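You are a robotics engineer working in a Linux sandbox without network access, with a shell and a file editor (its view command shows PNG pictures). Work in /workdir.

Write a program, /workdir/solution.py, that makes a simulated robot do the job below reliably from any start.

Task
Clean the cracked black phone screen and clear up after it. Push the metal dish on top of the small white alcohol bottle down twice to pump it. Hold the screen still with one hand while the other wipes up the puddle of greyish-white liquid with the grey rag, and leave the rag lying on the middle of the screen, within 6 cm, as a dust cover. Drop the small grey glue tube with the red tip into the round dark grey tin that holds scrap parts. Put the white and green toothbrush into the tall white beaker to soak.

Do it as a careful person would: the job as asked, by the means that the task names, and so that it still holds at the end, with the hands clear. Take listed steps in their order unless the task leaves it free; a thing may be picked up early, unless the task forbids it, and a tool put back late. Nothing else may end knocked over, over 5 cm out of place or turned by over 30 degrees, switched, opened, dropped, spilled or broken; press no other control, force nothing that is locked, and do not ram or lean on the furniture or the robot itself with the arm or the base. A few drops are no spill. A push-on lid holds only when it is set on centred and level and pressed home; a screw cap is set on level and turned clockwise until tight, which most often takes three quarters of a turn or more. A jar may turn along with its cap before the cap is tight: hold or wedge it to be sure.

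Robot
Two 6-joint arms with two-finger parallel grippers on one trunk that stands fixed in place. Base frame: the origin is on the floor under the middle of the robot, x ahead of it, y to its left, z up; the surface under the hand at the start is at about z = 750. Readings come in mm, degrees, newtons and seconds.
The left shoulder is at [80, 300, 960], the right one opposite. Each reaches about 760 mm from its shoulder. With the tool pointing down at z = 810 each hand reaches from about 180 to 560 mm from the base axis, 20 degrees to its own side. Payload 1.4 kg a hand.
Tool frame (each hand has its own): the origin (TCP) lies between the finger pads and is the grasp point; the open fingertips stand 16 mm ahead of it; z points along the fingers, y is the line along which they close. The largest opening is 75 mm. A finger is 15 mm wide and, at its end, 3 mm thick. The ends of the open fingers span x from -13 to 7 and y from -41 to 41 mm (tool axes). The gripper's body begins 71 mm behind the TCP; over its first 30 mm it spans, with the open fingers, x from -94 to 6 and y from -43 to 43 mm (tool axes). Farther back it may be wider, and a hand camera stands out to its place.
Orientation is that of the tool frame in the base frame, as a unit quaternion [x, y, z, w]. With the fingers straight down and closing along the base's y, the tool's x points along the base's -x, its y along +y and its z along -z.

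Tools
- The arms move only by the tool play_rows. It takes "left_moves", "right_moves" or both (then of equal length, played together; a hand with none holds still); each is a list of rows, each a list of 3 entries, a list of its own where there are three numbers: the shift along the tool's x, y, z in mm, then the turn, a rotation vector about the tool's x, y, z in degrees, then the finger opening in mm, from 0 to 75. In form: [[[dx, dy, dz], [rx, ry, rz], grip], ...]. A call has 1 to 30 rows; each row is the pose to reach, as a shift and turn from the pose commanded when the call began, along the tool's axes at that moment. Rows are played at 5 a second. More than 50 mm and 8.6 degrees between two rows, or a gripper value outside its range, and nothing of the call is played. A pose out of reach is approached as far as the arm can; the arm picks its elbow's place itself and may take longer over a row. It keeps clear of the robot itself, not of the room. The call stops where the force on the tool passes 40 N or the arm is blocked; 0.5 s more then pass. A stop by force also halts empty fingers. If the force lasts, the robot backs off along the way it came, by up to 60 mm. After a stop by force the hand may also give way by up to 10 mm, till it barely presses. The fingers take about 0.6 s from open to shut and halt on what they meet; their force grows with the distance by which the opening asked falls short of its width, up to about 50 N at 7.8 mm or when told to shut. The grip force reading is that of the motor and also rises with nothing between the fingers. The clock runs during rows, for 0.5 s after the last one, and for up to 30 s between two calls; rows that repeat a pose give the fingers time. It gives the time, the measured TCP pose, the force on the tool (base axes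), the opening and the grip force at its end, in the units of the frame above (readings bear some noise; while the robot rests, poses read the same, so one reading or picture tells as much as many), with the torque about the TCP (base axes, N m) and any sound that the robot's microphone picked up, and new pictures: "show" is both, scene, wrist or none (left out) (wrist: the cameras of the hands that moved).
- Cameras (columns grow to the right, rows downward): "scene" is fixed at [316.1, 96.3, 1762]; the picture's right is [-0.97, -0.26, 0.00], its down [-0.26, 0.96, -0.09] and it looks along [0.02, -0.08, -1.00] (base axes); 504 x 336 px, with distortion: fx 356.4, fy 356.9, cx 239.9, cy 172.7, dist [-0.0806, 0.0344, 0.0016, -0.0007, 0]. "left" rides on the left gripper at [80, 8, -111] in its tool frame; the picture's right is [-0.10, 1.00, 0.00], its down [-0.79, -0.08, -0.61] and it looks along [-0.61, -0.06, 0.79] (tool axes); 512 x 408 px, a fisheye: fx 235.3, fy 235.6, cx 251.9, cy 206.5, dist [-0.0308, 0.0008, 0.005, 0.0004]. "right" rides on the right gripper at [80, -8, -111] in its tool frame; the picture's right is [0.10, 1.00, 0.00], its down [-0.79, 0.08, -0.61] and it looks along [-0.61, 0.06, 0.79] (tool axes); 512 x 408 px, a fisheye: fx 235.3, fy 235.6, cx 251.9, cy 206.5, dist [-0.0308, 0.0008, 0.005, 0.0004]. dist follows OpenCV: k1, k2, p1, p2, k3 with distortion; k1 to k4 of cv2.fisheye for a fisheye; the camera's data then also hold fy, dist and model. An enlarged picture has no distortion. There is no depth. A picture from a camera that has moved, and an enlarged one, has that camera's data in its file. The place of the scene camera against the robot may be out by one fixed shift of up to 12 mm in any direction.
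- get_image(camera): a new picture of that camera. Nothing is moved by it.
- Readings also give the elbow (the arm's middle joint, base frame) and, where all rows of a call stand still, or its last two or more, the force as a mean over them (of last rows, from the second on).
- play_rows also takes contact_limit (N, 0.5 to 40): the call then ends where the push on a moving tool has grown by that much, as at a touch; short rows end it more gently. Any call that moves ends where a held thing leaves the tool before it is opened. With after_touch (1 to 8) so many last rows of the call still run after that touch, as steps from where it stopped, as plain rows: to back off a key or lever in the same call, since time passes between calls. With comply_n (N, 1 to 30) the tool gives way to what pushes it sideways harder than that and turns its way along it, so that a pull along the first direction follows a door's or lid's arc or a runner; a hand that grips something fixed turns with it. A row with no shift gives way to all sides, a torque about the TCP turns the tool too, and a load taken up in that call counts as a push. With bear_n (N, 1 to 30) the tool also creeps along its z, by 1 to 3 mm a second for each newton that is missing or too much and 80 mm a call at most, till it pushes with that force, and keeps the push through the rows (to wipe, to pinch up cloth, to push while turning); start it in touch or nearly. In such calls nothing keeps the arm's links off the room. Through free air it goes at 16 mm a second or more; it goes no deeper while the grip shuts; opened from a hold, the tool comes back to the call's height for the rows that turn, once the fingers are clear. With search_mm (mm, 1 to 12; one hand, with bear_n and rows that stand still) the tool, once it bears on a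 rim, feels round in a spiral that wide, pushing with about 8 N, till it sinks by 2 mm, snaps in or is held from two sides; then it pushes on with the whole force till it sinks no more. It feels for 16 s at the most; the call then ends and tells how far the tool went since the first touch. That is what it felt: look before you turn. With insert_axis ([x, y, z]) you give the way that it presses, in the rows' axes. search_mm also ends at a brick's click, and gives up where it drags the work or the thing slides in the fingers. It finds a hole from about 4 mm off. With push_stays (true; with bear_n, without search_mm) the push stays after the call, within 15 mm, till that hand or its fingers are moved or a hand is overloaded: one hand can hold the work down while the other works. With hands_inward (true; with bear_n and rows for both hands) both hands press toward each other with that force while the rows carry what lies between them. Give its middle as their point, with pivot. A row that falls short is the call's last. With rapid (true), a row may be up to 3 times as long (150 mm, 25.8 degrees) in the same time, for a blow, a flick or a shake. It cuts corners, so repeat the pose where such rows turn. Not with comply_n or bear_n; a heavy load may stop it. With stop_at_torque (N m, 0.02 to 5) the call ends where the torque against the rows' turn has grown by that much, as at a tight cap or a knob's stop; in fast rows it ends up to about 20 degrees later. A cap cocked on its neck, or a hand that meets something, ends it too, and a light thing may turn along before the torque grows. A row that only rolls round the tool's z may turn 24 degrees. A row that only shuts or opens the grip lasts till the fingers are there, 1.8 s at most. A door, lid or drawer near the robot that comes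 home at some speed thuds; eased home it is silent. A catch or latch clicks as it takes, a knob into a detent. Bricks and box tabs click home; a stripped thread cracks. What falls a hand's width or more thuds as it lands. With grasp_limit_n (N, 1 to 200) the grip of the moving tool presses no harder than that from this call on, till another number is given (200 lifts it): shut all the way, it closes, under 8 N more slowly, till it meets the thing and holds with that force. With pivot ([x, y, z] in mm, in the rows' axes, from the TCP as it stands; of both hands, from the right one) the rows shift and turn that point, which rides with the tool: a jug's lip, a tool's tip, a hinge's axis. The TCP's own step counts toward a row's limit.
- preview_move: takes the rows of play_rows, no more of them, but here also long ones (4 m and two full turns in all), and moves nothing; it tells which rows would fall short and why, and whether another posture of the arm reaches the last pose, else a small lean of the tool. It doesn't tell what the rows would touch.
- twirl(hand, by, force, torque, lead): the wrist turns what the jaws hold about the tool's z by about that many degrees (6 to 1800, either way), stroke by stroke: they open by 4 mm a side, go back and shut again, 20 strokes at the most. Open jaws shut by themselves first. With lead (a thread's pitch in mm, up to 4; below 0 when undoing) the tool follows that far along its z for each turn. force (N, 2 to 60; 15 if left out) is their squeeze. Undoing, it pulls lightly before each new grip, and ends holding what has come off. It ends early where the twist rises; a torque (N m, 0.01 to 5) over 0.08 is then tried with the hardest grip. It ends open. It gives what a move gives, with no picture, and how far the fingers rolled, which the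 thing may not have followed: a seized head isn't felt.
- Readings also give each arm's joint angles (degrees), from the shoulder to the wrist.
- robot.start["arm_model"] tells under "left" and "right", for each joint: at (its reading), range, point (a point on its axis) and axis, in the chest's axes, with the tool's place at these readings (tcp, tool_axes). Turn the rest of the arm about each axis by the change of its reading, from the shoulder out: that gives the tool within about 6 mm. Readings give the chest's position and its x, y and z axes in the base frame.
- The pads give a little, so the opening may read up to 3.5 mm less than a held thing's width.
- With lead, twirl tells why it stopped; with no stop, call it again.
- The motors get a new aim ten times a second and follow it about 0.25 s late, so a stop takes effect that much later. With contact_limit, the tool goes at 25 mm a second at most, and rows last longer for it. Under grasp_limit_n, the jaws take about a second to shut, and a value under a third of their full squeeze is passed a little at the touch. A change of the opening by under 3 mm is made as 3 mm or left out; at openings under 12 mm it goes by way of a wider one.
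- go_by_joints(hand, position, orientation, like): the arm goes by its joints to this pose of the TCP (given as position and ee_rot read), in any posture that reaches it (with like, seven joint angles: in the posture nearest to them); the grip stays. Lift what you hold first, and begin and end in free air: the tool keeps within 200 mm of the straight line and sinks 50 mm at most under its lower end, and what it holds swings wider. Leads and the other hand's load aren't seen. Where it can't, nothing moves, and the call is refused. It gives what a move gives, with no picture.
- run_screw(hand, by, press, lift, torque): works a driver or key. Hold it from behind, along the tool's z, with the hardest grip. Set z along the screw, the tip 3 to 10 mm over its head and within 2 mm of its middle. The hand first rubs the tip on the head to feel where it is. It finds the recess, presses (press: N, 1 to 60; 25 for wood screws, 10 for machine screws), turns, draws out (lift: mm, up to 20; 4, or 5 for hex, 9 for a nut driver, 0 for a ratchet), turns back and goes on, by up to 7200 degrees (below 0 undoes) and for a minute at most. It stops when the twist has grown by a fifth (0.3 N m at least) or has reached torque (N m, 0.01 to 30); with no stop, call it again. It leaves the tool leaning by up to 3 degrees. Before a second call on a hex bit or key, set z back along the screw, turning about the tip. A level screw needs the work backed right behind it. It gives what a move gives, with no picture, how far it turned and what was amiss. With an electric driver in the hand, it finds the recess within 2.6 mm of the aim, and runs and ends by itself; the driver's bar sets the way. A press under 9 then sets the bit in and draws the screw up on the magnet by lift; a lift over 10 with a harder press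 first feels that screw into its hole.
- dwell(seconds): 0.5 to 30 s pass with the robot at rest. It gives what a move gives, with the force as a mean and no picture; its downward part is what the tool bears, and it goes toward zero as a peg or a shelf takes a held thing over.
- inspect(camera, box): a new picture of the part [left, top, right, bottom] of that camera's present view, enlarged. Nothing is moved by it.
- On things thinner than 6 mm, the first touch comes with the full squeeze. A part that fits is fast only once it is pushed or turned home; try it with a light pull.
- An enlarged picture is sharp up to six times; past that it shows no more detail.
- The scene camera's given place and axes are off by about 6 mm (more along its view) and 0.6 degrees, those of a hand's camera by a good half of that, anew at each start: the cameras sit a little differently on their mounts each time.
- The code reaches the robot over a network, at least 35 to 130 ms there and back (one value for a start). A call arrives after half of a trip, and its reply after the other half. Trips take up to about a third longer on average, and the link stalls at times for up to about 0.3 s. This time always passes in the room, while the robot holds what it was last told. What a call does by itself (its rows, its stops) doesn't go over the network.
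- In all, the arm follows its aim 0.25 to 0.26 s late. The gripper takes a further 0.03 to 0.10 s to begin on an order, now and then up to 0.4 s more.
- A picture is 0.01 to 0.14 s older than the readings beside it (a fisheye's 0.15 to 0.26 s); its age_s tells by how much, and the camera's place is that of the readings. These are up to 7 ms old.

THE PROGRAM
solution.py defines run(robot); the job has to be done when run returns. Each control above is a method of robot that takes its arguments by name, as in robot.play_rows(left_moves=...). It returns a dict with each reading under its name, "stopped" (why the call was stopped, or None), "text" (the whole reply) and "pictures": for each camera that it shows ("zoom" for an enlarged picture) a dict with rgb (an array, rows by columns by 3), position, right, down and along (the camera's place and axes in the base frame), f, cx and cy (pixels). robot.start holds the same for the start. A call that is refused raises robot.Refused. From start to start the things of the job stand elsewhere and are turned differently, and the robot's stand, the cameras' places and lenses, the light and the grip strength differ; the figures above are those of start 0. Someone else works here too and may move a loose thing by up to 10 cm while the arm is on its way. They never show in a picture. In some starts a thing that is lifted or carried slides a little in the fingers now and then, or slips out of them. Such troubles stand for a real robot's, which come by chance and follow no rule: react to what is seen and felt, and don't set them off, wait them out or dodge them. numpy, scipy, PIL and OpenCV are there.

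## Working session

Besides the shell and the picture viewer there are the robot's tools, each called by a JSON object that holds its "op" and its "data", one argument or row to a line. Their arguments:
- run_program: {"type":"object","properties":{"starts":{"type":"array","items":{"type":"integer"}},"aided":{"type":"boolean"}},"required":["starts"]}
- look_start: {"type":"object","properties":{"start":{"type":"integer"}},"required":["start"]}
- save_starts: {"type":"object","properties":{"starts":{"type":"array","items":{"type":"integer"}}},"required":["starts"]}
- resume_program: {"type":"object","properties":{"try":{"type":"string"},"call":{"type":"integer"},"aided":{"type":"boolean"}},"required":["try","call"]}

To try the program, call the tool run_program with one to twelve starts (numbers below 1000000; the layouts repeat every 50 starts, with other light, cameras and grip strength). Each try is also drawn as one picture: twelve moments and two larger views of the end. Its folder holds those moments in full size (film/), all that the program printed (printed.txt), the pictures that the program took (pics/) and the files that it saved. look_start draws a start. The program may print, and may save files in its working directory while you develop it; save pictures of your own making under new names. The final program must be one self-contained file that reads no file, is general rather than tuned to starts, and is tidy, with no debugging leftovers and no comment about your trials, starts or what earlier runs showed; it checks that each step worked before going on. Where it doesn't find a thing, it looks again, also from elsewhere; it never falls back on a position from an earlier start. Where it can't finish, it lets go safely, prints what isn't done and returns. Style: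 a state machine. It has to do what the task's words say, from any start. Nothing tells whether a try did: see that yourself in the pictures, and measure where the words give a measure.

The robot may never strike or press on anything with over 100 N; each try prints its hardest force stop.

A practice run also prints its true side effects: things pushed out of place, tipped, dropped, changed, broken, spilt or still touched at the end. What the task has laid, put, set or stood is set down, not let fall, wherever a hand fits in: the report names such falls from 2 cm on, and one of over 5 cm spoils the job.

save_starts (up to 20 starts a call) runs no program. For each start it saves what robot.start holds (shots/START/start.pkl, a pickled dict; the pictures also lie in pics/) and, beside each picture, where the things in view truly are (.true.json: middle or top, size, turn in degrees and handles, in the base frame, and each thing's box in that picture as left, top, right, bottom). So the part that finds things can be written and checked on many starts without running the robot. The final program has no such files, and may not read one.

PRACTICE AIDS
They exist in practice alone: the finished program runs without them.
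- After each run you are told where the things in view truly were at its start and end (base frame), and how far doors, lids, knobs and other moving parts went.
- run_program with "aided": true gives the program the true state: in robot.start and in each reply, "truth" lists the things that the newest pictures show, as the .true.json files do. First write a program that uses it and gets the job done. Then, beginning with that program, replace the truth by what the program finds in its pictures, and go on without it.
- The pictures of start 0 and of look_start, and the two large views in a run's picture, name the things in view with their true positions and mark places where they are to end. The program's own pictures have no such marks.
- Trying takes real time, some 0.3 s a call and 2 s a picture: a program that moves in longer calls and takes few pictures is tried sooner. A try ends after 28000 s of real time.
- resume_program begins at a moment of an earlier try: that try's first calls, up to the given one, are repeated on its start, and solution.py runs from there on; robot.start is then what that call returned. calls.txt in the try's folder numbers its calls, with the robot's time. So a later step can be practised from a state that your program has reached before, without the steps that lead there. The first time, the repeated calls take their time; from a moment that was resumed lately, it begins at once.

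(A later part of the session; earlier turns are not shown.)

```bash
cd /workdir; cat src/p4_arm.py
```

```text
# -------------------------------------------------------------------------------------------- arms

class Kinematics:
    """An arm's joints, as its readings count them."""

    def __init__(self, start, name):
        model, chest = start["arm_model"][name], np.array(start["chest position"])
        self.real = np.linalg.norm(model["axis"], axis=1) > 0.5
        self.rest, limits = np.array(model["at"])[self.real], np.array(model["range"])[self.real]
        self.pivots, self.shafts = np.array(model["point"])[self.real] + chest, np.array(model["axis"])[self.real]
        self.tool = np.array(model["tcp"]) + chest, Rotation.from_matrix(np.array(model["tool_axes"]).T).as_matrix()
        self.low, self.high = limits[:, 0] + [0, 0, 15, 0, 0, 0], limits[:, 1]

    def forward(self, joints):
        """The tool's position and axes, and each joint's pivot and shaft."""
        rotation, shift, pivots, shafts = np.eye(3), np.zeros(3), [], []
        for pivot, shaft, step in zip(self.pivots, self.shafts, turn(self.shafts * (joints - self.rest)[:, None])):
            pivots.append(rotation @ pivot + shift)
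            shafts.append(rotation @ shaft)
            rotation = rotation @ step
            shift = pivots[-1] - rotation @ pivot
        return rotation @ self.tool[0] + shift, rotation @ self.tool[1], np.array(pivots), np.array(shafts)

    def inverse(self, position, axes, joints=None):
        """The joints nearest to a pose, and whether they reach it."""
        joints = self.rest if joints is None else joints
        for _ in range(20):
            at, facing, pivots, shafts = self.forward(joints)
            miss = np.r_[position - at, 3 * turn_of(axes @ facing.T)]
            if np.linalg.norm(miss) < 0.05:
                return joints, True
            slope = np.r_[np.radians(np.cross(shafts, at - pivots).T), 3 * shafts.T]
            step = np.linalg.solve(slope.T @ slope + 0.005 * np.eye(6), slope.T @ miss)
            joints = np.clip(joints + step * min(1, 25 / np.abs(step).max()), self.low, self.high)
        return joints, False

    def roomy(self, joints):
        """Whether every joint is well within its range and the elbow is far from straight."""
        return np.all(joints > self.low + [5, 5, 20, 5, 5, 7]) and np.all(joints < self.high - [5, 5, 5, 4, 5, 7])

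    def give(self, joints, force):
        """By how much the soft joints must be led for the fingertips to push with this force."""
        at, axes, pivots, shafts = self.forward(joints)
        return np.degrees(np.cross(shafts, at + FINGER_TIP * axes[:, 2] - pivots) @ force / 1000 / JOINT_STIFFNESS)


class Link:
    """The robot, with the newest readings kept at hand."""

    def __init__(self, robot):
        self.robot, self.readings = robot, robot.start

    def call(self, control, **arguments):
        try:
            reply = getattr(self.robot, control)(**arguments)
        except self.robot.Refused as refusal:
            raise Trouble(f"{control} was refused ({refusal})") from refusal
        if "left_position" in reply:
            self.readings = reply
        return reply


class Arm:
    """One arm, moved in the chart's frame.

    The readings miss the true pose. That error is modelled (joint offsets, sag, a shift and turn of the chart
    and of the tool) and refined by a Kalman filter with each picture that can be matched against the chart."""

    ERROR_SPREAD = np.r_[1, 1, 1, 2, 2, 3, 0, 0.7, 0.7, 2, 2, 0, 9, 9, 4, 0.4, 0.4, 0.6, 2, 2, 2, 1.5, 1.5, 1.5]
    ERROR_DRIFT = np.r_[0.08, 0.08, 0.08, 0.15, 0.15, 0.15, np.zeros(6), 0.6, 0.6, 0.6, 0.1, 0.1, 0.1, np.zeros(6)]

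    def __init__(self, link, name):
        self.link, self.name, self.side = link, name, 1 if name == "left" else -1
        self.kinematics = Kinematics(link.readings, name)
        self.grip = min(self.opening(), 75.0)
        self.lag, self.lead = np.zeros(6), np.zeros(6)  # command less reading: by friction, and for a push
        self.load, self.taken_at = NOTHING, None  # points of what it holds, in the tool frame, and whence
        self.error, self.doubt = np.zeros(len(self.ERROR_SPREAD)), np.diag(self.ERROR_SPREAD ** 2)
        *self.mount, self.mount_quality = fit_mount(link.readings["pictures"][name], *self.read_pose(), self.grip)

    # -- where it is

    def read(self, what):
        return np.array(self.link.readings[f"{self.name}_{what}"], float)

    def read_pose(self):
        return self.read("position"), Rotation.from_quat(self.read("ee_rot")).as_matrix()

    def joints(self):
        return self.kinematics.inverse(*self.read_pose(), self.read("joint angles")[self.kinematics.real])[0]

    def opening(self):
        return float(self.read("gripper_width"))

    def sensitivity(self, joints):
        """How each term of the error model shifts and turns the tool."""
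        at, axes, pivots, shafts = self.kinematics.forward(joints)
        by_joint = np.r_[np.radians(np.cross(shafts, at - pivots).T), shafts.T]
        load = np.sum(np.cross(at + axes @ [-44, 0, -110] - pivots, -UP) * shafts, 1) / 300
        by_chart = np.eye(6)
        by_chart[:3, 3:] = np.radians(np.cross(np.eye(3), at - [400, 0, TABLE_Z]).T)
        return np.c_[by_joint, by_joint * load, by_chart, np.kron(np.eye(2), axes)]

    def pose(self, joints=None):
        """Where the tool truly is, now or at these joints."""
        joints = self.joints() if joints is None else joints
        position, axes = self.kinematics.forward(joints)[:2]
        change = self.sensitivity(joints) @ self.error
        return position + change[:3], turn(change[3:]) @ axes

    def tips(self):
        position, axes = self.pose()
        return position + FINGER_TIP * axes[:, 2]

    def aim(self, position, axes):
        """The joints at which the tool is truly in this pose, or None if it cannot be."""
        joints = self.kinematics.inverse(position, axes)[0]
        for _ in range(2):
            change = self.sensitivity(joints) @ self.error
            joints, reached = self.kinematics.inverse(position - change[:3], turn(-change[3:]) @ axes, joints)
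            if not reached:
                return None
        return joints

    def reaches(self, position, axes):
        joints = self.aim(position, axes)
        return joints is not None and self.kinematics.roomy(joints)

    def bearing(self, place):
        return yaw_of(place - self.kinematics.pivots[0])

    # -- moving

    def path(self, position, axes, stride=35, joints=None):
        """Joints to pass on the straight way to a pose, easing in and out; the tool turns as its joints allow."""
        joints, goal = self.joints() if joints is None else joints, self.aim(position, axes)
        if goal is None:
            raise Trouble(f"a place is out of the {self.name} arm's reach")
        start, end, travel = self.kinematics.forward(joints)[0], self.kinematics.forward(goal)[0], goal - joints
        turning = np.linalg.norm([abs(travel[0]) + abs(travel[5]), travel[1:4].sum(), travel[4]])
        count = int(1.6 * max(np.linalg.norm(end - start) / stride, turning / 6)) + 3
        way = [joints]
        for share in (1 - np.cos(np.pi * np.arange(1, count + 1) / count)) / 2:
            facing = self.kinematics.forward(joints + travel * share)[1]
            following, reached = self.kinematics.inverse(start + (end - start) * share, facing, way[-1])
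            if not reached:
                return [joints + travel * share for share in np.linspace(0, 1, 2 * count)[1:]]
            way.append(following)
        return way[1:]

    def play(self, way, push=(0, 0, 0), **options):
        """Passes these joints, each led by what friction holds it back, and ends pushing with that force."""
        joints, lag, rows = self.joints(), self.lag, []
        position, axes = self.kinematics.forward(joints + lag + self.lead)[:2]
        leads = np.linspace(self.lead, self.kinematics.give(way[-1], push), len(way) + 1)[1:]
        for following, lead in zip(way, leads):
            lag, joints = np.clip(lag + 4 * (following - joints), -JOINT_FRICTION, JOINT_FRICTION), following
            place, facing = self.kinematics.forward(joints + lag + lead)[:2]
            rows.append([(axes.T @ (place - position)).tolist(), turn_of(axes.T @ facing).tolist(), float(self.grip)])
        stopped = self.link.call("play_rows", **{f"{self.name}_moves": rows}, **options)["stopped"]
        trailing = joints + lag + leads[-1] - self.joints()
        self.lag = np.clip(trailing, -JOINT_FRICTION, JOINT_FRICTION) * (not stopped)
        self.lead = (trailing - self.lag) * (np.any(push) and not stopped and "bear_n" not in options)
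        trace("play", self.name, len(rows), np.array(push), {k: v for k, v in options.items() if k != "insert_axis"}, "tips", self.tips(), "miss", self.read_pose()[0] - self.kinematics.forward(joints)[0], "F", self.read("wrist_force"), "w", self.opening(), stopped, self.link.readings["time_s"])
        if stopped:
            raise Trouble(f"the {self.name} arm {stopped}")

    def move(self, position, axes=None, stride=35, within=np.inf):
        """Goes straight to a pose through free air and, if asked, works off what friction leaves."""
        axes = self.pose()[1] if axes is None else axes
        for _ in range(4):
            way = self.path(position, axes, stride)
            for first in range(0, len(way), 30):
                self.play(way[first:first + 30])
            if np.linalg.norm(self.pose()[0] - position) < within:
                return

    def rise(self, height, stride=20):
        """Takes any push away and goes straight up."""
        if np.any(self.lead):
            self.play([self.joints()] * 4)
        self.move(self.pose()[0] + height * UP, stride=stride)

    def bear(self, force, way):
        """Passes these joints while the tool keeps pushing down with that force."""
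        self.play(way, bear_n=force, insert_axis=(self.read_pose()[1].T @ -UP).tolist())

    def set_grip(self, opening, rows=2, **options):
        self.grip = opening
        self.play([self.joints()] * rows, **options)

    def grasp(self, points, force):
        """Shuts the fingers on a thing with these points, lifts it and checks that it came along."""
        opening = self.grip
        self.set_grip(0, 6, grasp_limit_n=force)
        position, axes = self.pose()
        self.load, self.taken_at = (points - position) @ axes, (position, axes, opening)
        self.check_load()
        self.rise(45, 12)
        self.check_load()

    def check_load(self):
        if self.opening() < 1.5:
            raise Trouble(f"the {self.name} hand is empty")

    def release(self, opening):
        self.load = NOTHING
        self.set_grip(opening, 4)

    # -- seeing

    def hide_in(self, view):
        """Marks what this hand and its load cover in a view."""
        position, axes = self.pose()
        parts = [finger_corners(self.opening(), side) for side in (-1, 1)] + [box_points([8, -94], [-50, 50], [-66, -200])]
        for part in parts + [self.load] * (len(self.load) > 0):
            view.hide(position + part @ axes.T, 3)

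    def view(self, picture):
        """This hand's picture with the camera's best known pose."""
        view, (position, axes) = View(picture), self.pose()
        view.position, view.axes = position + axes @ self.mount[0], axes @ self.mount[1]
        rows, columns = np.indices(view.usable.shape)
        view.usable[np.hypot(columns - view.centre[0], rows - view.centre[1]) > 1.02 * view.focal[0]] = 0
        self.hide_in(view)
        return view

    def learn(self, charts, view):
        """Matches a view against the charts and refines the error model by it."""
        effect = self.sensitivity(self.joints())
        self.doubt = self.doubt + np.diag(self.ERROR_DRIFT ** 2)
        expected = effect @ self.doubt @ effect.T
        found = register(charts, view, self.pose()[0], expected)
        trace("learn", self.name, self.pose()[0], "sd", np.sqrt(np.diag(expected)), "->", found and found[0], found and np.sqrt(np.diag(found[1])))
        if found:
            gain = self.doubt @ effect.T @ np.linalg.inv(expected)
            self.error = self.error + gain @ found[0]
            self.doubt = self.doubt - gain @ (expected - found[1]) @ gain.T
        return bool(found)

    def look(self, charts):
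        view = self.view(self.link.call("get_image", camera=self.name)["pictures"][self.name])
        self.learn(charts, view)
        return view


@dataclass
class Reach:
    """A way to put the fingertips to a thing: how far from its middle, at what height and how turned."""
    offset: np.ndarray
    level: float
    axes: np.ndarray
    opening: float = 0.0
    aligned: bool = False  # offset and axes are given against the thing's yaw

    def pose(self, thing, lift=0.0):
        spin = turn(thing.yaw * self.aligned * UP)
        axes = spin @ self.axes
        return at_height(thing.place + spin @ self.offset, self.level + lift) - FINGER_TIP * axes[:, 2], axes

    def points(self, thing):
        position, axes = self.pose(thing)
        return position + hand_points(self.opening) @ axes.T


def pinch(along, ground, flip, tilt, opening):
    """A reach across a slim thing, with the lower corner of the fingertips at the ground's height."""
    return Reach(along * heading(0), ground + 7.5 * abs(np.sin(np.radians(tilt))), attitude(flip, tilt), opening, True)


def clearance(points, solids, rings=()):
    """The least gap between points and upright cylinders, each given as (place, radius, top); rings are hollow."""
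    gaps = [np.maximum(apart(points, place) - radius, points[:, 2] - top).min() for place, radius, top in solids]
    gaps += [np.maximum(np.abs(apart(points, place) - radius) - 2, points[:, 2] - top).min() for place, radius, top in rings]
    return min(gaps, default=np.inf)
```

```bash
cd /workdir; cat src/p5_job.py
```

```text
# --------------------------------------------------------------------------------------- the bench

class Bench:
    """What is known of the bench, and the ways to look at it and to move over it."""

    SHAPES = {"beaker": (BEAKER_RADIUS + 1, BEAKER_TOP), "dish": (BOTTLE_RADIUS, DISH_TOP),
              "tin": (TIN_RADIUS + 1, TABLE_Z + TIN_HEIGHT), "rag": (36, MAT_Z + 32)}

    def __init__(self, robot):
        self.link = Link(robot)
        self.left, self.right = Arm(self.link, "left"), Arm(self.link, "right")
        self.things, self.charts, self.camera_lift = {}, None, 0.0
        self.puddle = np.zeros((0, 2))  # in the screen's frame

    # -- seeing

    def scene_view(self, picture):
        view = View(picture)
        view.position[2] += self.camera_lift
        return view

    def scene_views(self, area=WORK_AREA, zoom=3.0):
        """The scene camera's picture, and enlarged ones that cover an area of the bench."""
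        whole = self.scene_view(self.link.call("get_image", camera="scene")["pictures"]["scene"])
        size = np.array(whole.rgb.shape[1::-1])
        tile = np.round(size / zoom)
        pixels = whole.project(box_points(np.arange(*area[:, 0], 15), np.arange(*area[:, 1], 15), [TABLE_Z]))
        low, high = np.maximum(pixels.min(0) - 4, 0), np.minimum(pixels.max(0) + 4, size)
        counts = np.maximum(np.ceil((high - low - 8) / (tile - 8)), 1).astype(int)
        views = [whole]
        for corner in itertools.product(*map(np.linspace, low, high - tile, counts)):
            corner = np.clip(np.round(corner), 0, size - tile)
            if np.all((pixels > corner + 6) & (pixels < corner + tile - 6), 1).sum() > 12:
                box = [int(value) for value in (*corner, *(corner + tile))]
                views.append(self.scene_view(self.link.call("inspect", camera="scene", box=box)["pictures"]["zoom"]))
        return views

    def outline(self, name):
        """Corners of a convex body round a tall thing."""
        radius, top = self.SHAPES[name]
        return np.concatenate([circle(at_height(self.things[name].place, z), radius + 2) for z in (TABLE_Z, top)])

    def spot(self, name, views, area):
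        """Looks for a thing in these views, leaving out what may pass for it, and notes where it is."""
        lookalikes = {"rag": ("beaker", "dish"), "tin": ("beaker",)}.get(name, ())
        hidden = [self.outline(other) for other in lookalikes if other in self.things]
        found = None
        if name == "rag" and len(self.puddle):
            puddle = np.array([self.things["screen"].point(*place) for place in self.puddle[::7]])
            found = find_rag(views, area, hidden + [puddle])
        found = found or FINDERS[name](views, area, hidden)
        trace("spot", name, found)
        if found:
            self.things[name] = found
        return found

    def sight(self, name, view):
        """Looks in a hand's view for a thing where it was, and then farther round."""
        place = self.things[name].place
        return self.spot(name, [view], around(place, SIZES[name] + 25)) or self.spot(name, [view], around(place, SIZES[name] + 125))

    def search(self, name):
        """Looks for a thing all over the bench: with the scene camera, then with the hands' cameras."""
        free = [arm for arm in (self.left, self.right) if not np.any(arm.lead)]
        for arm in free:
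            self.park(arm)
        if self.spot(name, self.scene_views(), BENCH):
            return True
        for arm in free:
            for x, y, tilt in ((400, 230, 10), (400, 60, 10), (560, 130, 45)):
                self.travel(arm, np.array([x, y * arm.side, 950.0]), attitude(arm.bearing([x, y * arm.side, 0]), tilt))
                if self.spot(name, [arm.look(self.charts)], BENCH):
                    return True
            self.park(arm)
        return False

    def locate(self, name, anew=False):
        if (anew or name not in self.things) and not self.search(name):
            raise Trouble(f"the {name} is nowhere to be seen")
        return self.things[name]

    def make_charts(self):
        """Finds the things with the scene camera, whose height the screen's known length corrects."""
        first = self.link.robot.start
        for arm in (self.left, self.right):
            self.park(arm)
        views = self.scene_views()
        if self.spot("screen", views, BENCH):
            height = views[0].position[2] - SCREEN_Z
            lift = height / screen_scale(views, self.things["screen"]) - height
            self.camera_lift += lift
            for view in views:
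                view.position[2] += lift
        for name in FINDERS:
            if self.spot(name, views, BENCH) and name == "screen":
                self.puddle = wet_spots([views], self.things["screen"])
        tall = [self.outline(name) for name in self.SHAPES if name in self.things]
        self.charts = [Chart(views, 2.5, 8, 7, tall), Chart(views, 1.25, 10, 13, tall)]
        now, self.link.readings = self.link.readings, first
        for arm in (self.left, self.right):
            arm.learn(self.charts, arm.view(first["pictures"][arm.name]))
        self.link.readings = now

    # -- moving

    def obstacles(self, but=None):
        return [(self.things[name].place, *shape) for name, shape in self.SHAPES.items()
                if name in self.things and name != but]

    def raised(self, arm, position, axes, level):
        """A pose within reach at that level, as nearly over this one as can be."""
        bearing = arm.bearing(position)
        for back, tilt in sorted(itertools.product(range(0, 130, 20), (0, 12, 24, 36)), key=sum):
            pose = at_height(position - back * heading(bearing), level), turn(-tilt * heading(bearing + 90)) @ axes
            if arm.reaches(*pose):
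                return pose
        return position, axes

    def travel(self, arm, position, axes):
        """Goes to a pose by a way that is high enough for the hand and its load to clear what stands on the bench."""
        points, routes = np.r_[hand_points(max(arm.opening(), arm.grip)), arm.load], []
        start, goal = arm.pose(), (position, axes)
        for level in min(start[0][2], position[2]) + np.arange(0, 260, 25):
            ends = [self.raised(arm, *end, level) if level > end[0][2] + 5 else end for end in (start, goal)]
            way = [arm.pose(joints) for joints in arm.path(*ends[1], 45, arm.aim(*ends[0]))]
            swept = np.concatenate([place + points @ facing.T for place, facing in ends + way])
            routes.append((min(clearance(swept, self.obstacles()), swept[:, 2].min() - MAT_Z - 10), ends))
            if routes[-1][0] > 25:
                break
        gap, ends = max(routes, key=lambda route: route[0])
        trace("travel", arm.name, position, "levels", len(routes), "gap", gap)
        if gap < 10:
            raise Trouble(f"the {arm.name} hand has no clear way")
        for stop in [end for end in ends if end is not start and end is not goal] + [goal]:
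            arm.move(*stop)

    def park(self, arm):
        place = np.array([300.0, 325.0 * arm.side, 1080.0])
        if np.linalg.norm(arm.pose()[0] - place) > 30:
            self.travel(arm, place, attitude(0, 35))

    def best(self, arm, thing, options, lift):
        """Of (merit, reach) pairs, the best reach that the arm can take up, also from that much higher, or None.

        A nearly straight elbow counts against a reach, because the arm settles badly there."""
        chosen, highest = None, -np.inf
        for merit, reach in sorted(options, key=lambda option: -option[0]):
            if merit < highest:
                break
            if arm.reaches(*reach.pose(thing)) and arm.reaches(*reach.pose(thing, lift)):
                merit -= 0.6 * max(56 - arm.aim(*reach.pose(thing))[2], 0)
                if merit > highest:
                    chosen, highest = reach, merit
        trace("best", highest, chosen and (chosen.offset, chosen.opening, arm.aim(*chosen.pose(thing))))
        return chosen

    def close_in(self, arm, name, plan, high, low, beside=None):
        """Brings the hand low over a thing, finding it anew on the way down; gives the reach that plan chose.

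        If the thing, or the one beside it, has been moved, the way is planned again."""
        names, missed = [name] + [beside] * (beside in self.things), 0
        for _ in range(5):
            planned = {each: self.locate(each) for each in names}
            reach = plan(planned[name])
            if reach is None:
                raise Trouble(f"the {arm.name} hand has no room at the {name}")
            arm.grip = arm.grip if len(arm.load) else reach.opening
            self.travel(arm, *reach.pose(planned[name], high))
            for lift in (high, low):
                if lift == low:
                    arm.move(*reach.pose(self.things[name], low), stride=20)
                view = arm.look(self.charts)
                seen = [self.sight(each, view) for each in names][0]
                if not all(self.things[each].stays(planned[each], reach.aligned) for each in names):
                    break
                if not seen and missed < 1 + (lift == high):
                    missed += 1
                    self.locate(name, anew=lift == high)
                    break
            else:
                return reach
        raise Trouble(f"the {arm.name} hand could not close in on the {name}")

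    def put_back(self, arm):
        position, axes, opening = arm.taken_at
        self.travel(arm, position + 45 * UP, axes)
        arm.move(position + 2 * UP, axes, stride=10)
        arm.release(opening)
        arm.rise(45)

    # -- planning

    def plan_pump(self, dish):
        """The dish lies far out behind the beaker: the hand comes in on a slant, with its flat side down."""
        arm, options = self.left, []
        for swing, tilt, roll in itertools.product(range(-30, 31, 10), range(20, 76, 5), (-105, -90, -75, 75, 90, 105)):
            reach = Reach(0 * UP, DISH_TOP - DISH_STROKE, attitude(arm.bearing(dish.place) + swing, tilt, 0, roll))
            gap = clearance(reach.points(dish), self.obstacles("dish"))
            if gap > 3:
                options.append((min(gap, 25) - 0.25 * tilt - 0.1 * abs(swing) - 0.05 * abs(abs(roll) - 90), reach))
        return self.best(arm, dish, options, 75)

    def plan_hold(self, screen):
        """Shut fingers on the screen's left end, with the hand leaning away from the one that wipes."""
        options = [(-abs(tilt) - abs(spin), Reach(62 * heading(0), SCREEN_Z, attitude(spin - 90, tilt, -28), 0, True))
                   for tilt in (0, 10, 20, 30) for spin in (0, -15, 15)]
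        return self.best(self.left, screen, options, 70)

    def plan_rag(self, rag):
        """The fingers close across the folded rag's shorter side."""
        options = []
        for spin, tilt in itertools.product(range(0, 360, 15), (0, 15)):
            reach = Reach(0 * UP, MAT_Z + 8, attitude(rag.yaw + spin, tilt), 62)
            gap = clearance(reach.points(rag), self.obstacles("rag"))
            if gap > 5:
                options.append((10 * np.cos(np.radians(2 * spin)) + 5 * heading(rag.yaw + spin)[0] - tilt, reach))
        return self.best(self.right, rag, options, 75)

    def plan_tube(self, tube):
        options = []
        for along, flip, tilt, opening in itertools.product((-14, -8, -2), (0, 180), (-10, 0, 10, 20, 30), (30, 22)):
            reach = pinch(along, TABLE_Z, flip, tilt, opening)
            gap = clearance(reach.points(tube), self.obstacles())
            if gap > 2:
                options.append((min(gap, 14) - 0.15 * abs(tilt) - 0.2 * abs(along + 8) + 0.3 * opening, reach))
        return self.best(self.left, tube, options, 75)

    def plan_tin(self, tin):
        """The held tube lies level in the middle of the tin, just over the parts in it."""
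        arm, options = self.left, []
        for spin in range(0, 360, 15):
            axes = turn(spin * UP) @ arm.taken_at[1]
            middle = axes @ (arm.load.mean(0) - FINGER_TIP * UP)
            reach = Reach(-middle, TABLE_Z + 21 - middle[2], axes, 18)
            gap = clearance(reach.points(tin), self.obstacles("tin"))
            if gap > 5:
                facing = -axes[:, 0] @ heading(arm.bearing(tin.place))
                options.append((min(gap, 25) + 5 * facing, reach))
        return self.best(arm, tin, options, 80)

    def brush_reaches(self, brush, room, head_first):
        """Reaches for the brush with their merits. Only with its head toward the hand's camera, and the fingers
        slanting toward that head, can the wrist stand it on its head in the beaker."""
        if head_first:
            reaches = [(-0.3 * abs(along + 34) - 0.5 * abs(tilt + 20), pinch(along, MAT_Z + 1, 180, tilt, 36))
                       for along in (-40, -34, -28) for tilt in (-20, -12)]
        else:
            reaches = [(-0.1 * abs(along + 12) - 0.1 * tilt, pinch(along, MAT_Z + 2.5, flip, tilt, 32))
                       for along in (-20, -12, -6, 0) for tilt in (0, 12) for flip in (0, 180)]
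        options = []
        for merit, reach in reaches:
            fingers = [brush.point(reach.offset[0] + a, b) for a in (-6, 6) for b in (-19, -14, 14, 19)]
            free = room.free(np.array(fingers)).min()
            if clearance(reach.points(brush), self.obstacles()) > 6 and (free > 2 or not head_first):
                options.append((merit + min(free, 6), reach))
        return options

    def plan_brush(self, brush, room):
        return (self.best(self.right, brush, self.brush_reaches(brush, room, True), 75)
                or self.best(self.right, brush, self.brush_reaches(brush, room, False), 75))

    def plan_turn(self, brush, reach, room):
        """A free place where the brush can be laid down from this grip and taken again head first."""
        arm = self.right
        places = box_points(np.arange(-160, 161, 8), np.arange(-160, 241, 8), [0]) + brush.place
        ranked = []
        for yaw in range(0, 360, 6):
            line = places[:, None] + np.linspace(-BRUSH_HALF, BRUSH_HALF, 15)[:, None] * heading(yaw)
            free = (room.free(line) - np.interp(range(15), [0, 2, 7, 9], [10, 21, 21, 8])).min(1)
            off_bearing = np.abs((yaw - yaw_of((places - arm.kinematics.pivots[0]).T) + 180) % 360 - 180)
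            merit = np.minimum(free, 14) - 0.02 * apart(places, brush.place) - 0.1 * np.abs(off_bearing - 90)
            ranked += [(merit[i], Thing(places[i], yaw)) for i in np.flatnonzero((free > 2) & (abs(off_bearing - 90) < 30))]
        for merit, laid in sorted(ranked, key=lambda entry: -entry[0])[:150]:
            if (clearance(reach.points(laid), self.obstacles()) > 10 and arm.reaches(*reach.pose(laid))
                    and arm.reaches(*reach.pose(laid, 50)) and self.best(arm, laid, self.brush_reaches(laid, room, True), 75)):
                trace("lay at", laid, merit, len(ranked))
                return laid
        raise Trouble("there is no free place to turn the brush on")

    def plan_soak(self, beaker):
        """The held brush stands steeply on its head in the beaker, leaning away from the hand."""
        arm, options = self.right, []
        tail, head = arm.load[:4].mean(0), arm.load[4:].mean(0)
        for swing, tilt in itertools.product(range(-30, 31, 10), range(40, 76, 4)):
            axes = attitude(arm.bearing(beaker.place) + swing, tilt)
            steepness = np.degrees(np.arcsin((axes @ (tail - head))[2] / (2 * BRUSH_HALF)))
            tips = axes @ (FINGER_TIP * UP - head)
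            reach = Reach(0.6 * tips, BEAKER_FLOOR + 3 + tips[2], axes, 32)
            gap = clearance(reach.points(beaker), self.obstacles("beaker"), [(beaker.place, BEAKER_RADIUS - 1, BEAKER_TOP)])
            if gap > 3:
                options.append((min(gap, 16) - 0.6 * abs(steepness - 78) - 0.1 * abs(swing), reach))
        return self.best(arm, beaker, options, 135)


# ----------------------------------------------------------------------------------------- the job

class Job(Bench):
    """The state machine: each state is a method that does one step, checks it and names the next state."""

    TRIES = 4
    PARTS = {"survey": "look over the bench", "pump": "pump the alcohol bottle twice",
             "hold_screen": "wipe the screen and leave the rag on its middle",
             "take_tube": "drop the glue tube into the tin", "take_brush": "put the toothbrush into the beaker",
             "review": "check the bench and clear the hands"}

    def __init__(self, robot):
        super().__init__(robot)
        self.strokes, self.wiped, self.grasp, self.room = 0, False, None, None
        self.tries, self.undone = dict.fromkeys(self.PARTS, 0), {}

    def work(self):
        state = part = "survey"
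        while state != "done":
            if state in self.PARTS:
                part = state
                self.tries[part] += 1
            trace("STATE", state)
            try:
                state = getattr(self, state)()
            except Trouble as trouble:
                trace("TROUBLE", trouble)
                state = self.recover(part, trouble)
        for part, reason in self.undone.items():
            print(f"Not done: {self.PARTS[part]} ({reason}).")
        if not self.undone:
            print("The job is done.")

    def recover(self, part, trouble):
        """Frees both hands; then the part of the job begins again, or is given up."""
        for arm in (self.right, self.left):
            for step in (self.let_go, self.park):
                try:
                    step(arm)
                except Trouble as another:
                    trace("TROUBLE in recovery", another)
        for name in {"hold_screen": ["rag"], "take_tube": ["tube"], "take_brush": ["brush"]}.get(part, []):
            self.things.pop(name, None)
        if self.tries[part] < self.TRIES:
            return part
        order = [*self.PARTS, "done"]
        skipped = order[:-1] if part == "survey" else [part]
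        self.undone.update(dict.fromkeys(skipped, trouble))
        return order[order.index(skipped[-1]) + 1]

    def let_go(self, arm):
        if len(arm.load) and arm.opening() < 1.5:
            arm.load = NOTHING
        if arm.tips()[2] < BEAKER_TOP + 30:
            arm.rise(45)
        if len(arm.load):
            self.put_back(arm)

    # -- states

    def survey(self):
        self.make_charts()
        self.locate("beaker")
        return "pump"

    def pump(self):
        arm = self.left
        reach = self.close_in(arm, "dish", self.plan_pump, 75, 38, beside="beaker")
        dish = self.things["dish"]
        while self.strokes < 2:
            arm.move(*reach.pose(dish, DISH_STROKE + 8), stride=12)
            for force in (6, 9):
                arm.play(arm.path(*reach.pose(dish), 5), push=-force * UP)
                depth = DISH_TOP - arm.tips()[2]
                if depth > DISH_STROKE + 0.5:
                    break
            trace("depth", depth, apart(arm.tips(), dish.place))
            if not 2 < depth < DISH_STROKE + 13 or apart(arm.tips(), dish.place) > DISH_RADIUS:
                self.things.pop("dish")
                raise Trouble("the fingers did not press the dish home")
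            self.strokes += 1
            arm.rise(45)
        return "hold_screen"

    def hold_screen(self):
        arm = self.left
        reach = self.close_in(arm, "screen", self.plan_hold, 70, 25)
        screen = self.things["screen"]
        arm.move(*reach.pose(screen, 5), stride=8)
        arm.play(arm.path(*reach.pose(screen), 2), push=-8 * UP)
        arm.look(self.charts)
        self.check_hold()
        return "take_rag"

    def check_hold(self):
        tips = self.left.tips()
        on_it = np.all(np.abs(self.things["screen"].local(tips)) < SCREEN_HALF - 4) and abs(tips[2] - SCREEN_Z) < 7
        if not on_it or self.left.read("wrist_force")[2] < 3:
            raise Trouble("the left hand does not hold the screen down")

    def take_rag(self):
        arm = self.right
        reach = self.close_in(arm, "rag", self.plan_rag, 75, 38)
        rag = self.things["rag"]
        arm.move(*reach.pose(rag), stride=10, within=4)
        position, axes = arm.pose()
        arm.grasp(position + box_points([-32, 32], [-22, 22], [-8, 24]) @ axes.T, 200)
        del self.things["rag"]
        return "lay_rag" if self.wiped else "wipe"

    def over_screen(self, along, across, height):
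        """The wiping hand's pose with its fingertips over a place on the screen, leaning away from the other hand."""
        return Reach(np.array([along, across, 0]), SCREEN_Z + height, attitude(-90, 0, 12), 0, True).pose(self.things["screen"])

    def scrub(self, first, last, across):
        """Rubs twice to and fro along one lane of the screen."""
        arm = self.right
        self.check_hold()
        arm.move(*self.over_screen(first, across, 28))
        arm.move(*self.over_screen(first, across, 8), stride=10)
        arm.bear(2, [arm.joints()] * 4)
        height = arm.tips()[2] - SCREEN_Z
        shares = (1 - np.cos(np.pi * np.arange(1, 29) / 7)) / 2
        arm.bear(2, [arm.aim(*self.over_screen(first + (last - first) * share, across, height)) for share in shares])
        arm.rise(32)
        arm.check_load()

    def wet_left(self):
        """What both hands' cameras still show wet, with the rag drawn aside."""
        self.right.move(*self.over_screen(-110, 0, 60))
        views = [arm.look(self.charts) for arm in (self.left, self.right)]
        self.right.hide_in(views[0])
        self.left.hide_in(views[1])
        wet = wet_spots([[view] for view in views], self.things["screen"])
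        return wet[wet[:, 0] < 35]

    def wipe(self):
        for _ in range(4):
            wet = self.puddle if len(self.puddle) else np.array([[-50.0, -30.0], [5.0, 30.0]])
            (first, near), (last, far) = wet.min(0) - [8, 0], wet.max(0) + [12, 0]
            near, far = np.clip([near, far], -23, 23)
            for across in np.linspace(near, far, int((far - near) / 17) + 2):
                self.scrub(np.clip(first, -66, -20), np.clip(last, -30, 14), across)
            self.puddle = self.wet_left()
            trace("wet left", len(self.puddle))
            if len(self.puddle) < 12:
                self.wiped, self.puddle = True, self.puddle[:0]
                return "lay_rag"
        self.undone["hold_screen"] = "some liquid still shows on the screen"
        return "lay_rag"

    def lay_rag(self):
        arm = self.right
        arm.move(*self.over_screen(2, 0, 35))
        arm.move(*self.over_screen(2, 0, 7), stride=10)
        arm.release(45)
        arm.rise(70)
        self.things["rag"] = Thing(self.things["screen"].place)
        rag = self.sight("rag", arm.look(self.charts))
        self.park(arm)
        self.left.rise(55)
        if not rag or apart(rag.place, self.things["screen"].place) > 35:
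            self.locate("rag", anew=True)
            self.check_rag()
        return "take_tube"

    def check_rag(self):
        if apart(self.things["rag"].place, self.things["screen"].place) > 40:
            raise Trouble("the rag does not lie on the middle of the screen")

    def take_tube(self):
        arm = self.left
        self.locate("tin")
        reach = self.close_in(arm, "tube", self.plan_tube, 75, 30, beside="tin")
        tube = self.things["tube"]
        arm.move(*reach.pose(tube, 12), stride=10, within=2.5)
        arm.move(*reach.pose(tube, -2), stride=6)
        arm.grasp(tube.corners(28, 4, [TABLE_Z, TABLE_Z + 7.5]), 15)
        return "drop_tube"

    def drop_tube(self):
        arm = self.left
        reach = self.close_in(arm, "tin", self.plan_tin, 75, 32)
        tin = self.things["tin"]
        arm.move(*reach.pose(tin, 24), stride=10, within=3)
        arm.move(*reach.pose(tin), stride=8)
        arm.check_load()
        arm.release(reach.opening)
        arm.rise(45)
        self.park(arm)
        views = self.scene_views(around(tin.place, 60), 5)
        trace("red", colour_within(views, tin, TIN_RADIUS, [TABLE_Z + 8], "red"))
        return "take_brush"

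    def take_brush(self):
        for arm in (self.left, self.right):
            self.park(arm)
        views = self.scene_views()
        self.spot("brush", views, BENCH)
        self.room = Room(views, self.locate("brush"))
        return "grip_brush"

    def grip_brush(self):
        arm = self.right
        self.grasp = reach = self.close_in(arm, "brush", lambda brush: self.plan_brush(brush, self.room), 75, 30)
        brush = self.things["brush"]
        arm.move(*reach.pose(brush, 16), stride=10, within=2)
        arm.move(*reach.pose(brush), stride=6)
        arm.grasp(brush.corners(BRUSH_HALF, 8, [MAT_Z + 1, MAT_Z + 13]), 30)
        return "soak_brush" if arm.load[4:, 0].mean() > 80 else "turn_brush"

    def turn_brush(self):
        arm, reach = self.right, self.grasp
        laid = self.plan_turn(self.things["brush"], reach, self.room)
        self.travel(arm, *reach.pose(laid, 45))
        arm.look(self.charts)
        arm.move(*reach.pose(laid, 15), stride=10, within=3)
        arm.move(*reach.pose(laid), stride=6)
        arm.check_load()
        arm.release(reach.opening)
        arm.rise(45)
        self.things["brush"] = laid
        return "grip_brush"

    def soak_brush(self):
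        arm = self.right
        reach = self.close_in(arm, "beaker", self.plan_soak, 135, 125)
        beaker = self.things["beaker"]
        arm.move(*reach.pose(beaker, 60), stride=12, within=6)
        arm.look(self.charts)
        arm.move(*reach.pose(beaker, 15), stride=10)
        arm.move(*reach.pose(beaker), stride=6)
        arm.look(self.charts)
        arm.check_load()
        arm.release(reach.opening)
        arm.look(self.charts)
        position, axes = arm.pose()
        arm.move(position - 30 * axes[:, 2] + 30 * UP, stride=12)
        arm.look(self.charts)
        self.park(arm)
        views = self.scene_views(around(beaker.place, 60), 5)
        trace("green", colour_within(views, beaker, BEAKER_RADIUS, [BEAKER_TOP], "green"))
        return "review"

    def review(self):
        for arm in (self.left, self.right):
            self.park(arm)
        return "done"


def run(robot):
    Job(robot).work()
```

```bash
cd /workdir/dev; cat build.py; cat tr.sh; cat pics.py; ls; ls ../runs; ls ../runs/011_start0; nproc
```

```text
import sys,glob,re
mode=sys.argv[1]
files=sorted(glob.glob('/workdir/src/p*.py'))
if len(sys.argv)>2: files=files+[sys.argv[2]]
src=''.join(open(f).read() for f in files)
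if mode=='final':
    src=''.join(l for l in src.splitlines(True) if not l.strip().startswith('trace('))
    assert 'trace' not in src.replace('np.trace','')
else:
    src+='''

import pickle, traceback
np.set_printoptions(suppress=True,linewidth=250,precision=1)
_T=[]; _L=[]
def trace(*a):
    _T.append('%3d '%len(_L)+' '.join(('%.2f'%x if isinstance(x,(float,np.floating)) else str(x)) for x in a))
class _Rec:
    def __init__(s,r): s.r=r; s.start=r.start; s.Refused=r.Refused; _L.append(('start',{},r.start))
    def __getattr__(s,n):
        def f(**k):
            o=getattr(s.r,n)(**k); _L.append((n,k,o)); return o
        return f
_run=run
def run(robot):
    try: _run(_Rec(robot))
    except Exception: print(traceback.format_exc()[-1500:])
    finally:
        open('trace.txt','w').write('\\n'.join(_T)+'\\n'); pickle.dump(_L,open('log.pkl','wb'))
'''
open('/workdir/solution.py','w').write(src)
compile(src,'solution.py','exec')
#!/bin/bash
# usage: tr.sh START [from] [to] [extra exclude]
d=$(ls -d /workdir/runs/*_start$1 | tail -1)
grep -v -E "^ *[0-9]+ (pattern|tin|length|dish \[|beaker \[${4:+|$4})" $d/trace.txt | awk -v a=${2:-0} -v b=${3:-9999} '$1>=a && $1<=b' | sed -E 's/np.float64//g; s/Thing\(place=array//; s/\[0 0 0\] //; s/\{\} //; s/ None ([0-9.]+)$/ t\1/; s/(\.[0-9])[0-9]{3,}/\1/g; s/, size=\(0.0, 0.0\)\)//; s/  +/ /g; s/\[ /[/g; s/ \]/]/g' | cut -c1-220
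# usage: pics.py rundir cols scale idx idx ...   (trace index = log position+1)
from common import *
import sys
L=pickle.load(open(sys.argv[1]+'/log.pkl','rb')); ims=[]
for a in sys.argv[4:]:
    r=L[int(a)-1][2]
    for c,p in r['pictures'].items():
        im=p['rgb'].copy()
        if c in('left','right'): im=im[:300]
        im=cv2.resize(im,None,fx=float(sys.argv[3]),fy=float(sys.argv[3]),interpolation=cv2.INTER_AREA if float(sys.argv[3])<1 else cv2.INTER_CUBIC)
        cv2.putText(im,a+c[0],(3,14),0,.5,(255,255,0),1); ims.append(im)
save('g1',grid(ims,int(sys.argv[2])))
a1.py
a10.py
a2.py
a3.py
a4.py
a5.py
a6.py
a7.py
a8.py
a9.py
b1.py
b2.py
b3.py
b4.py
build.py
common.py
crop.py
kin.py
lag.pkl
lib.py
pics.py
reg.pkl
t1.py
t2.py
tr.sh
vis.py
x1.py
x2.py
x3.py
x4.py
002_start1
004_start0
005_start22
005_start5
005_start9
006_start9
007_start0
007_start9
008_start9
009_start9
010_start9
011_start0
calls.txt
film
film.png
log.pkl
pics
printed.txt
solution.py
trace.txt
2
```

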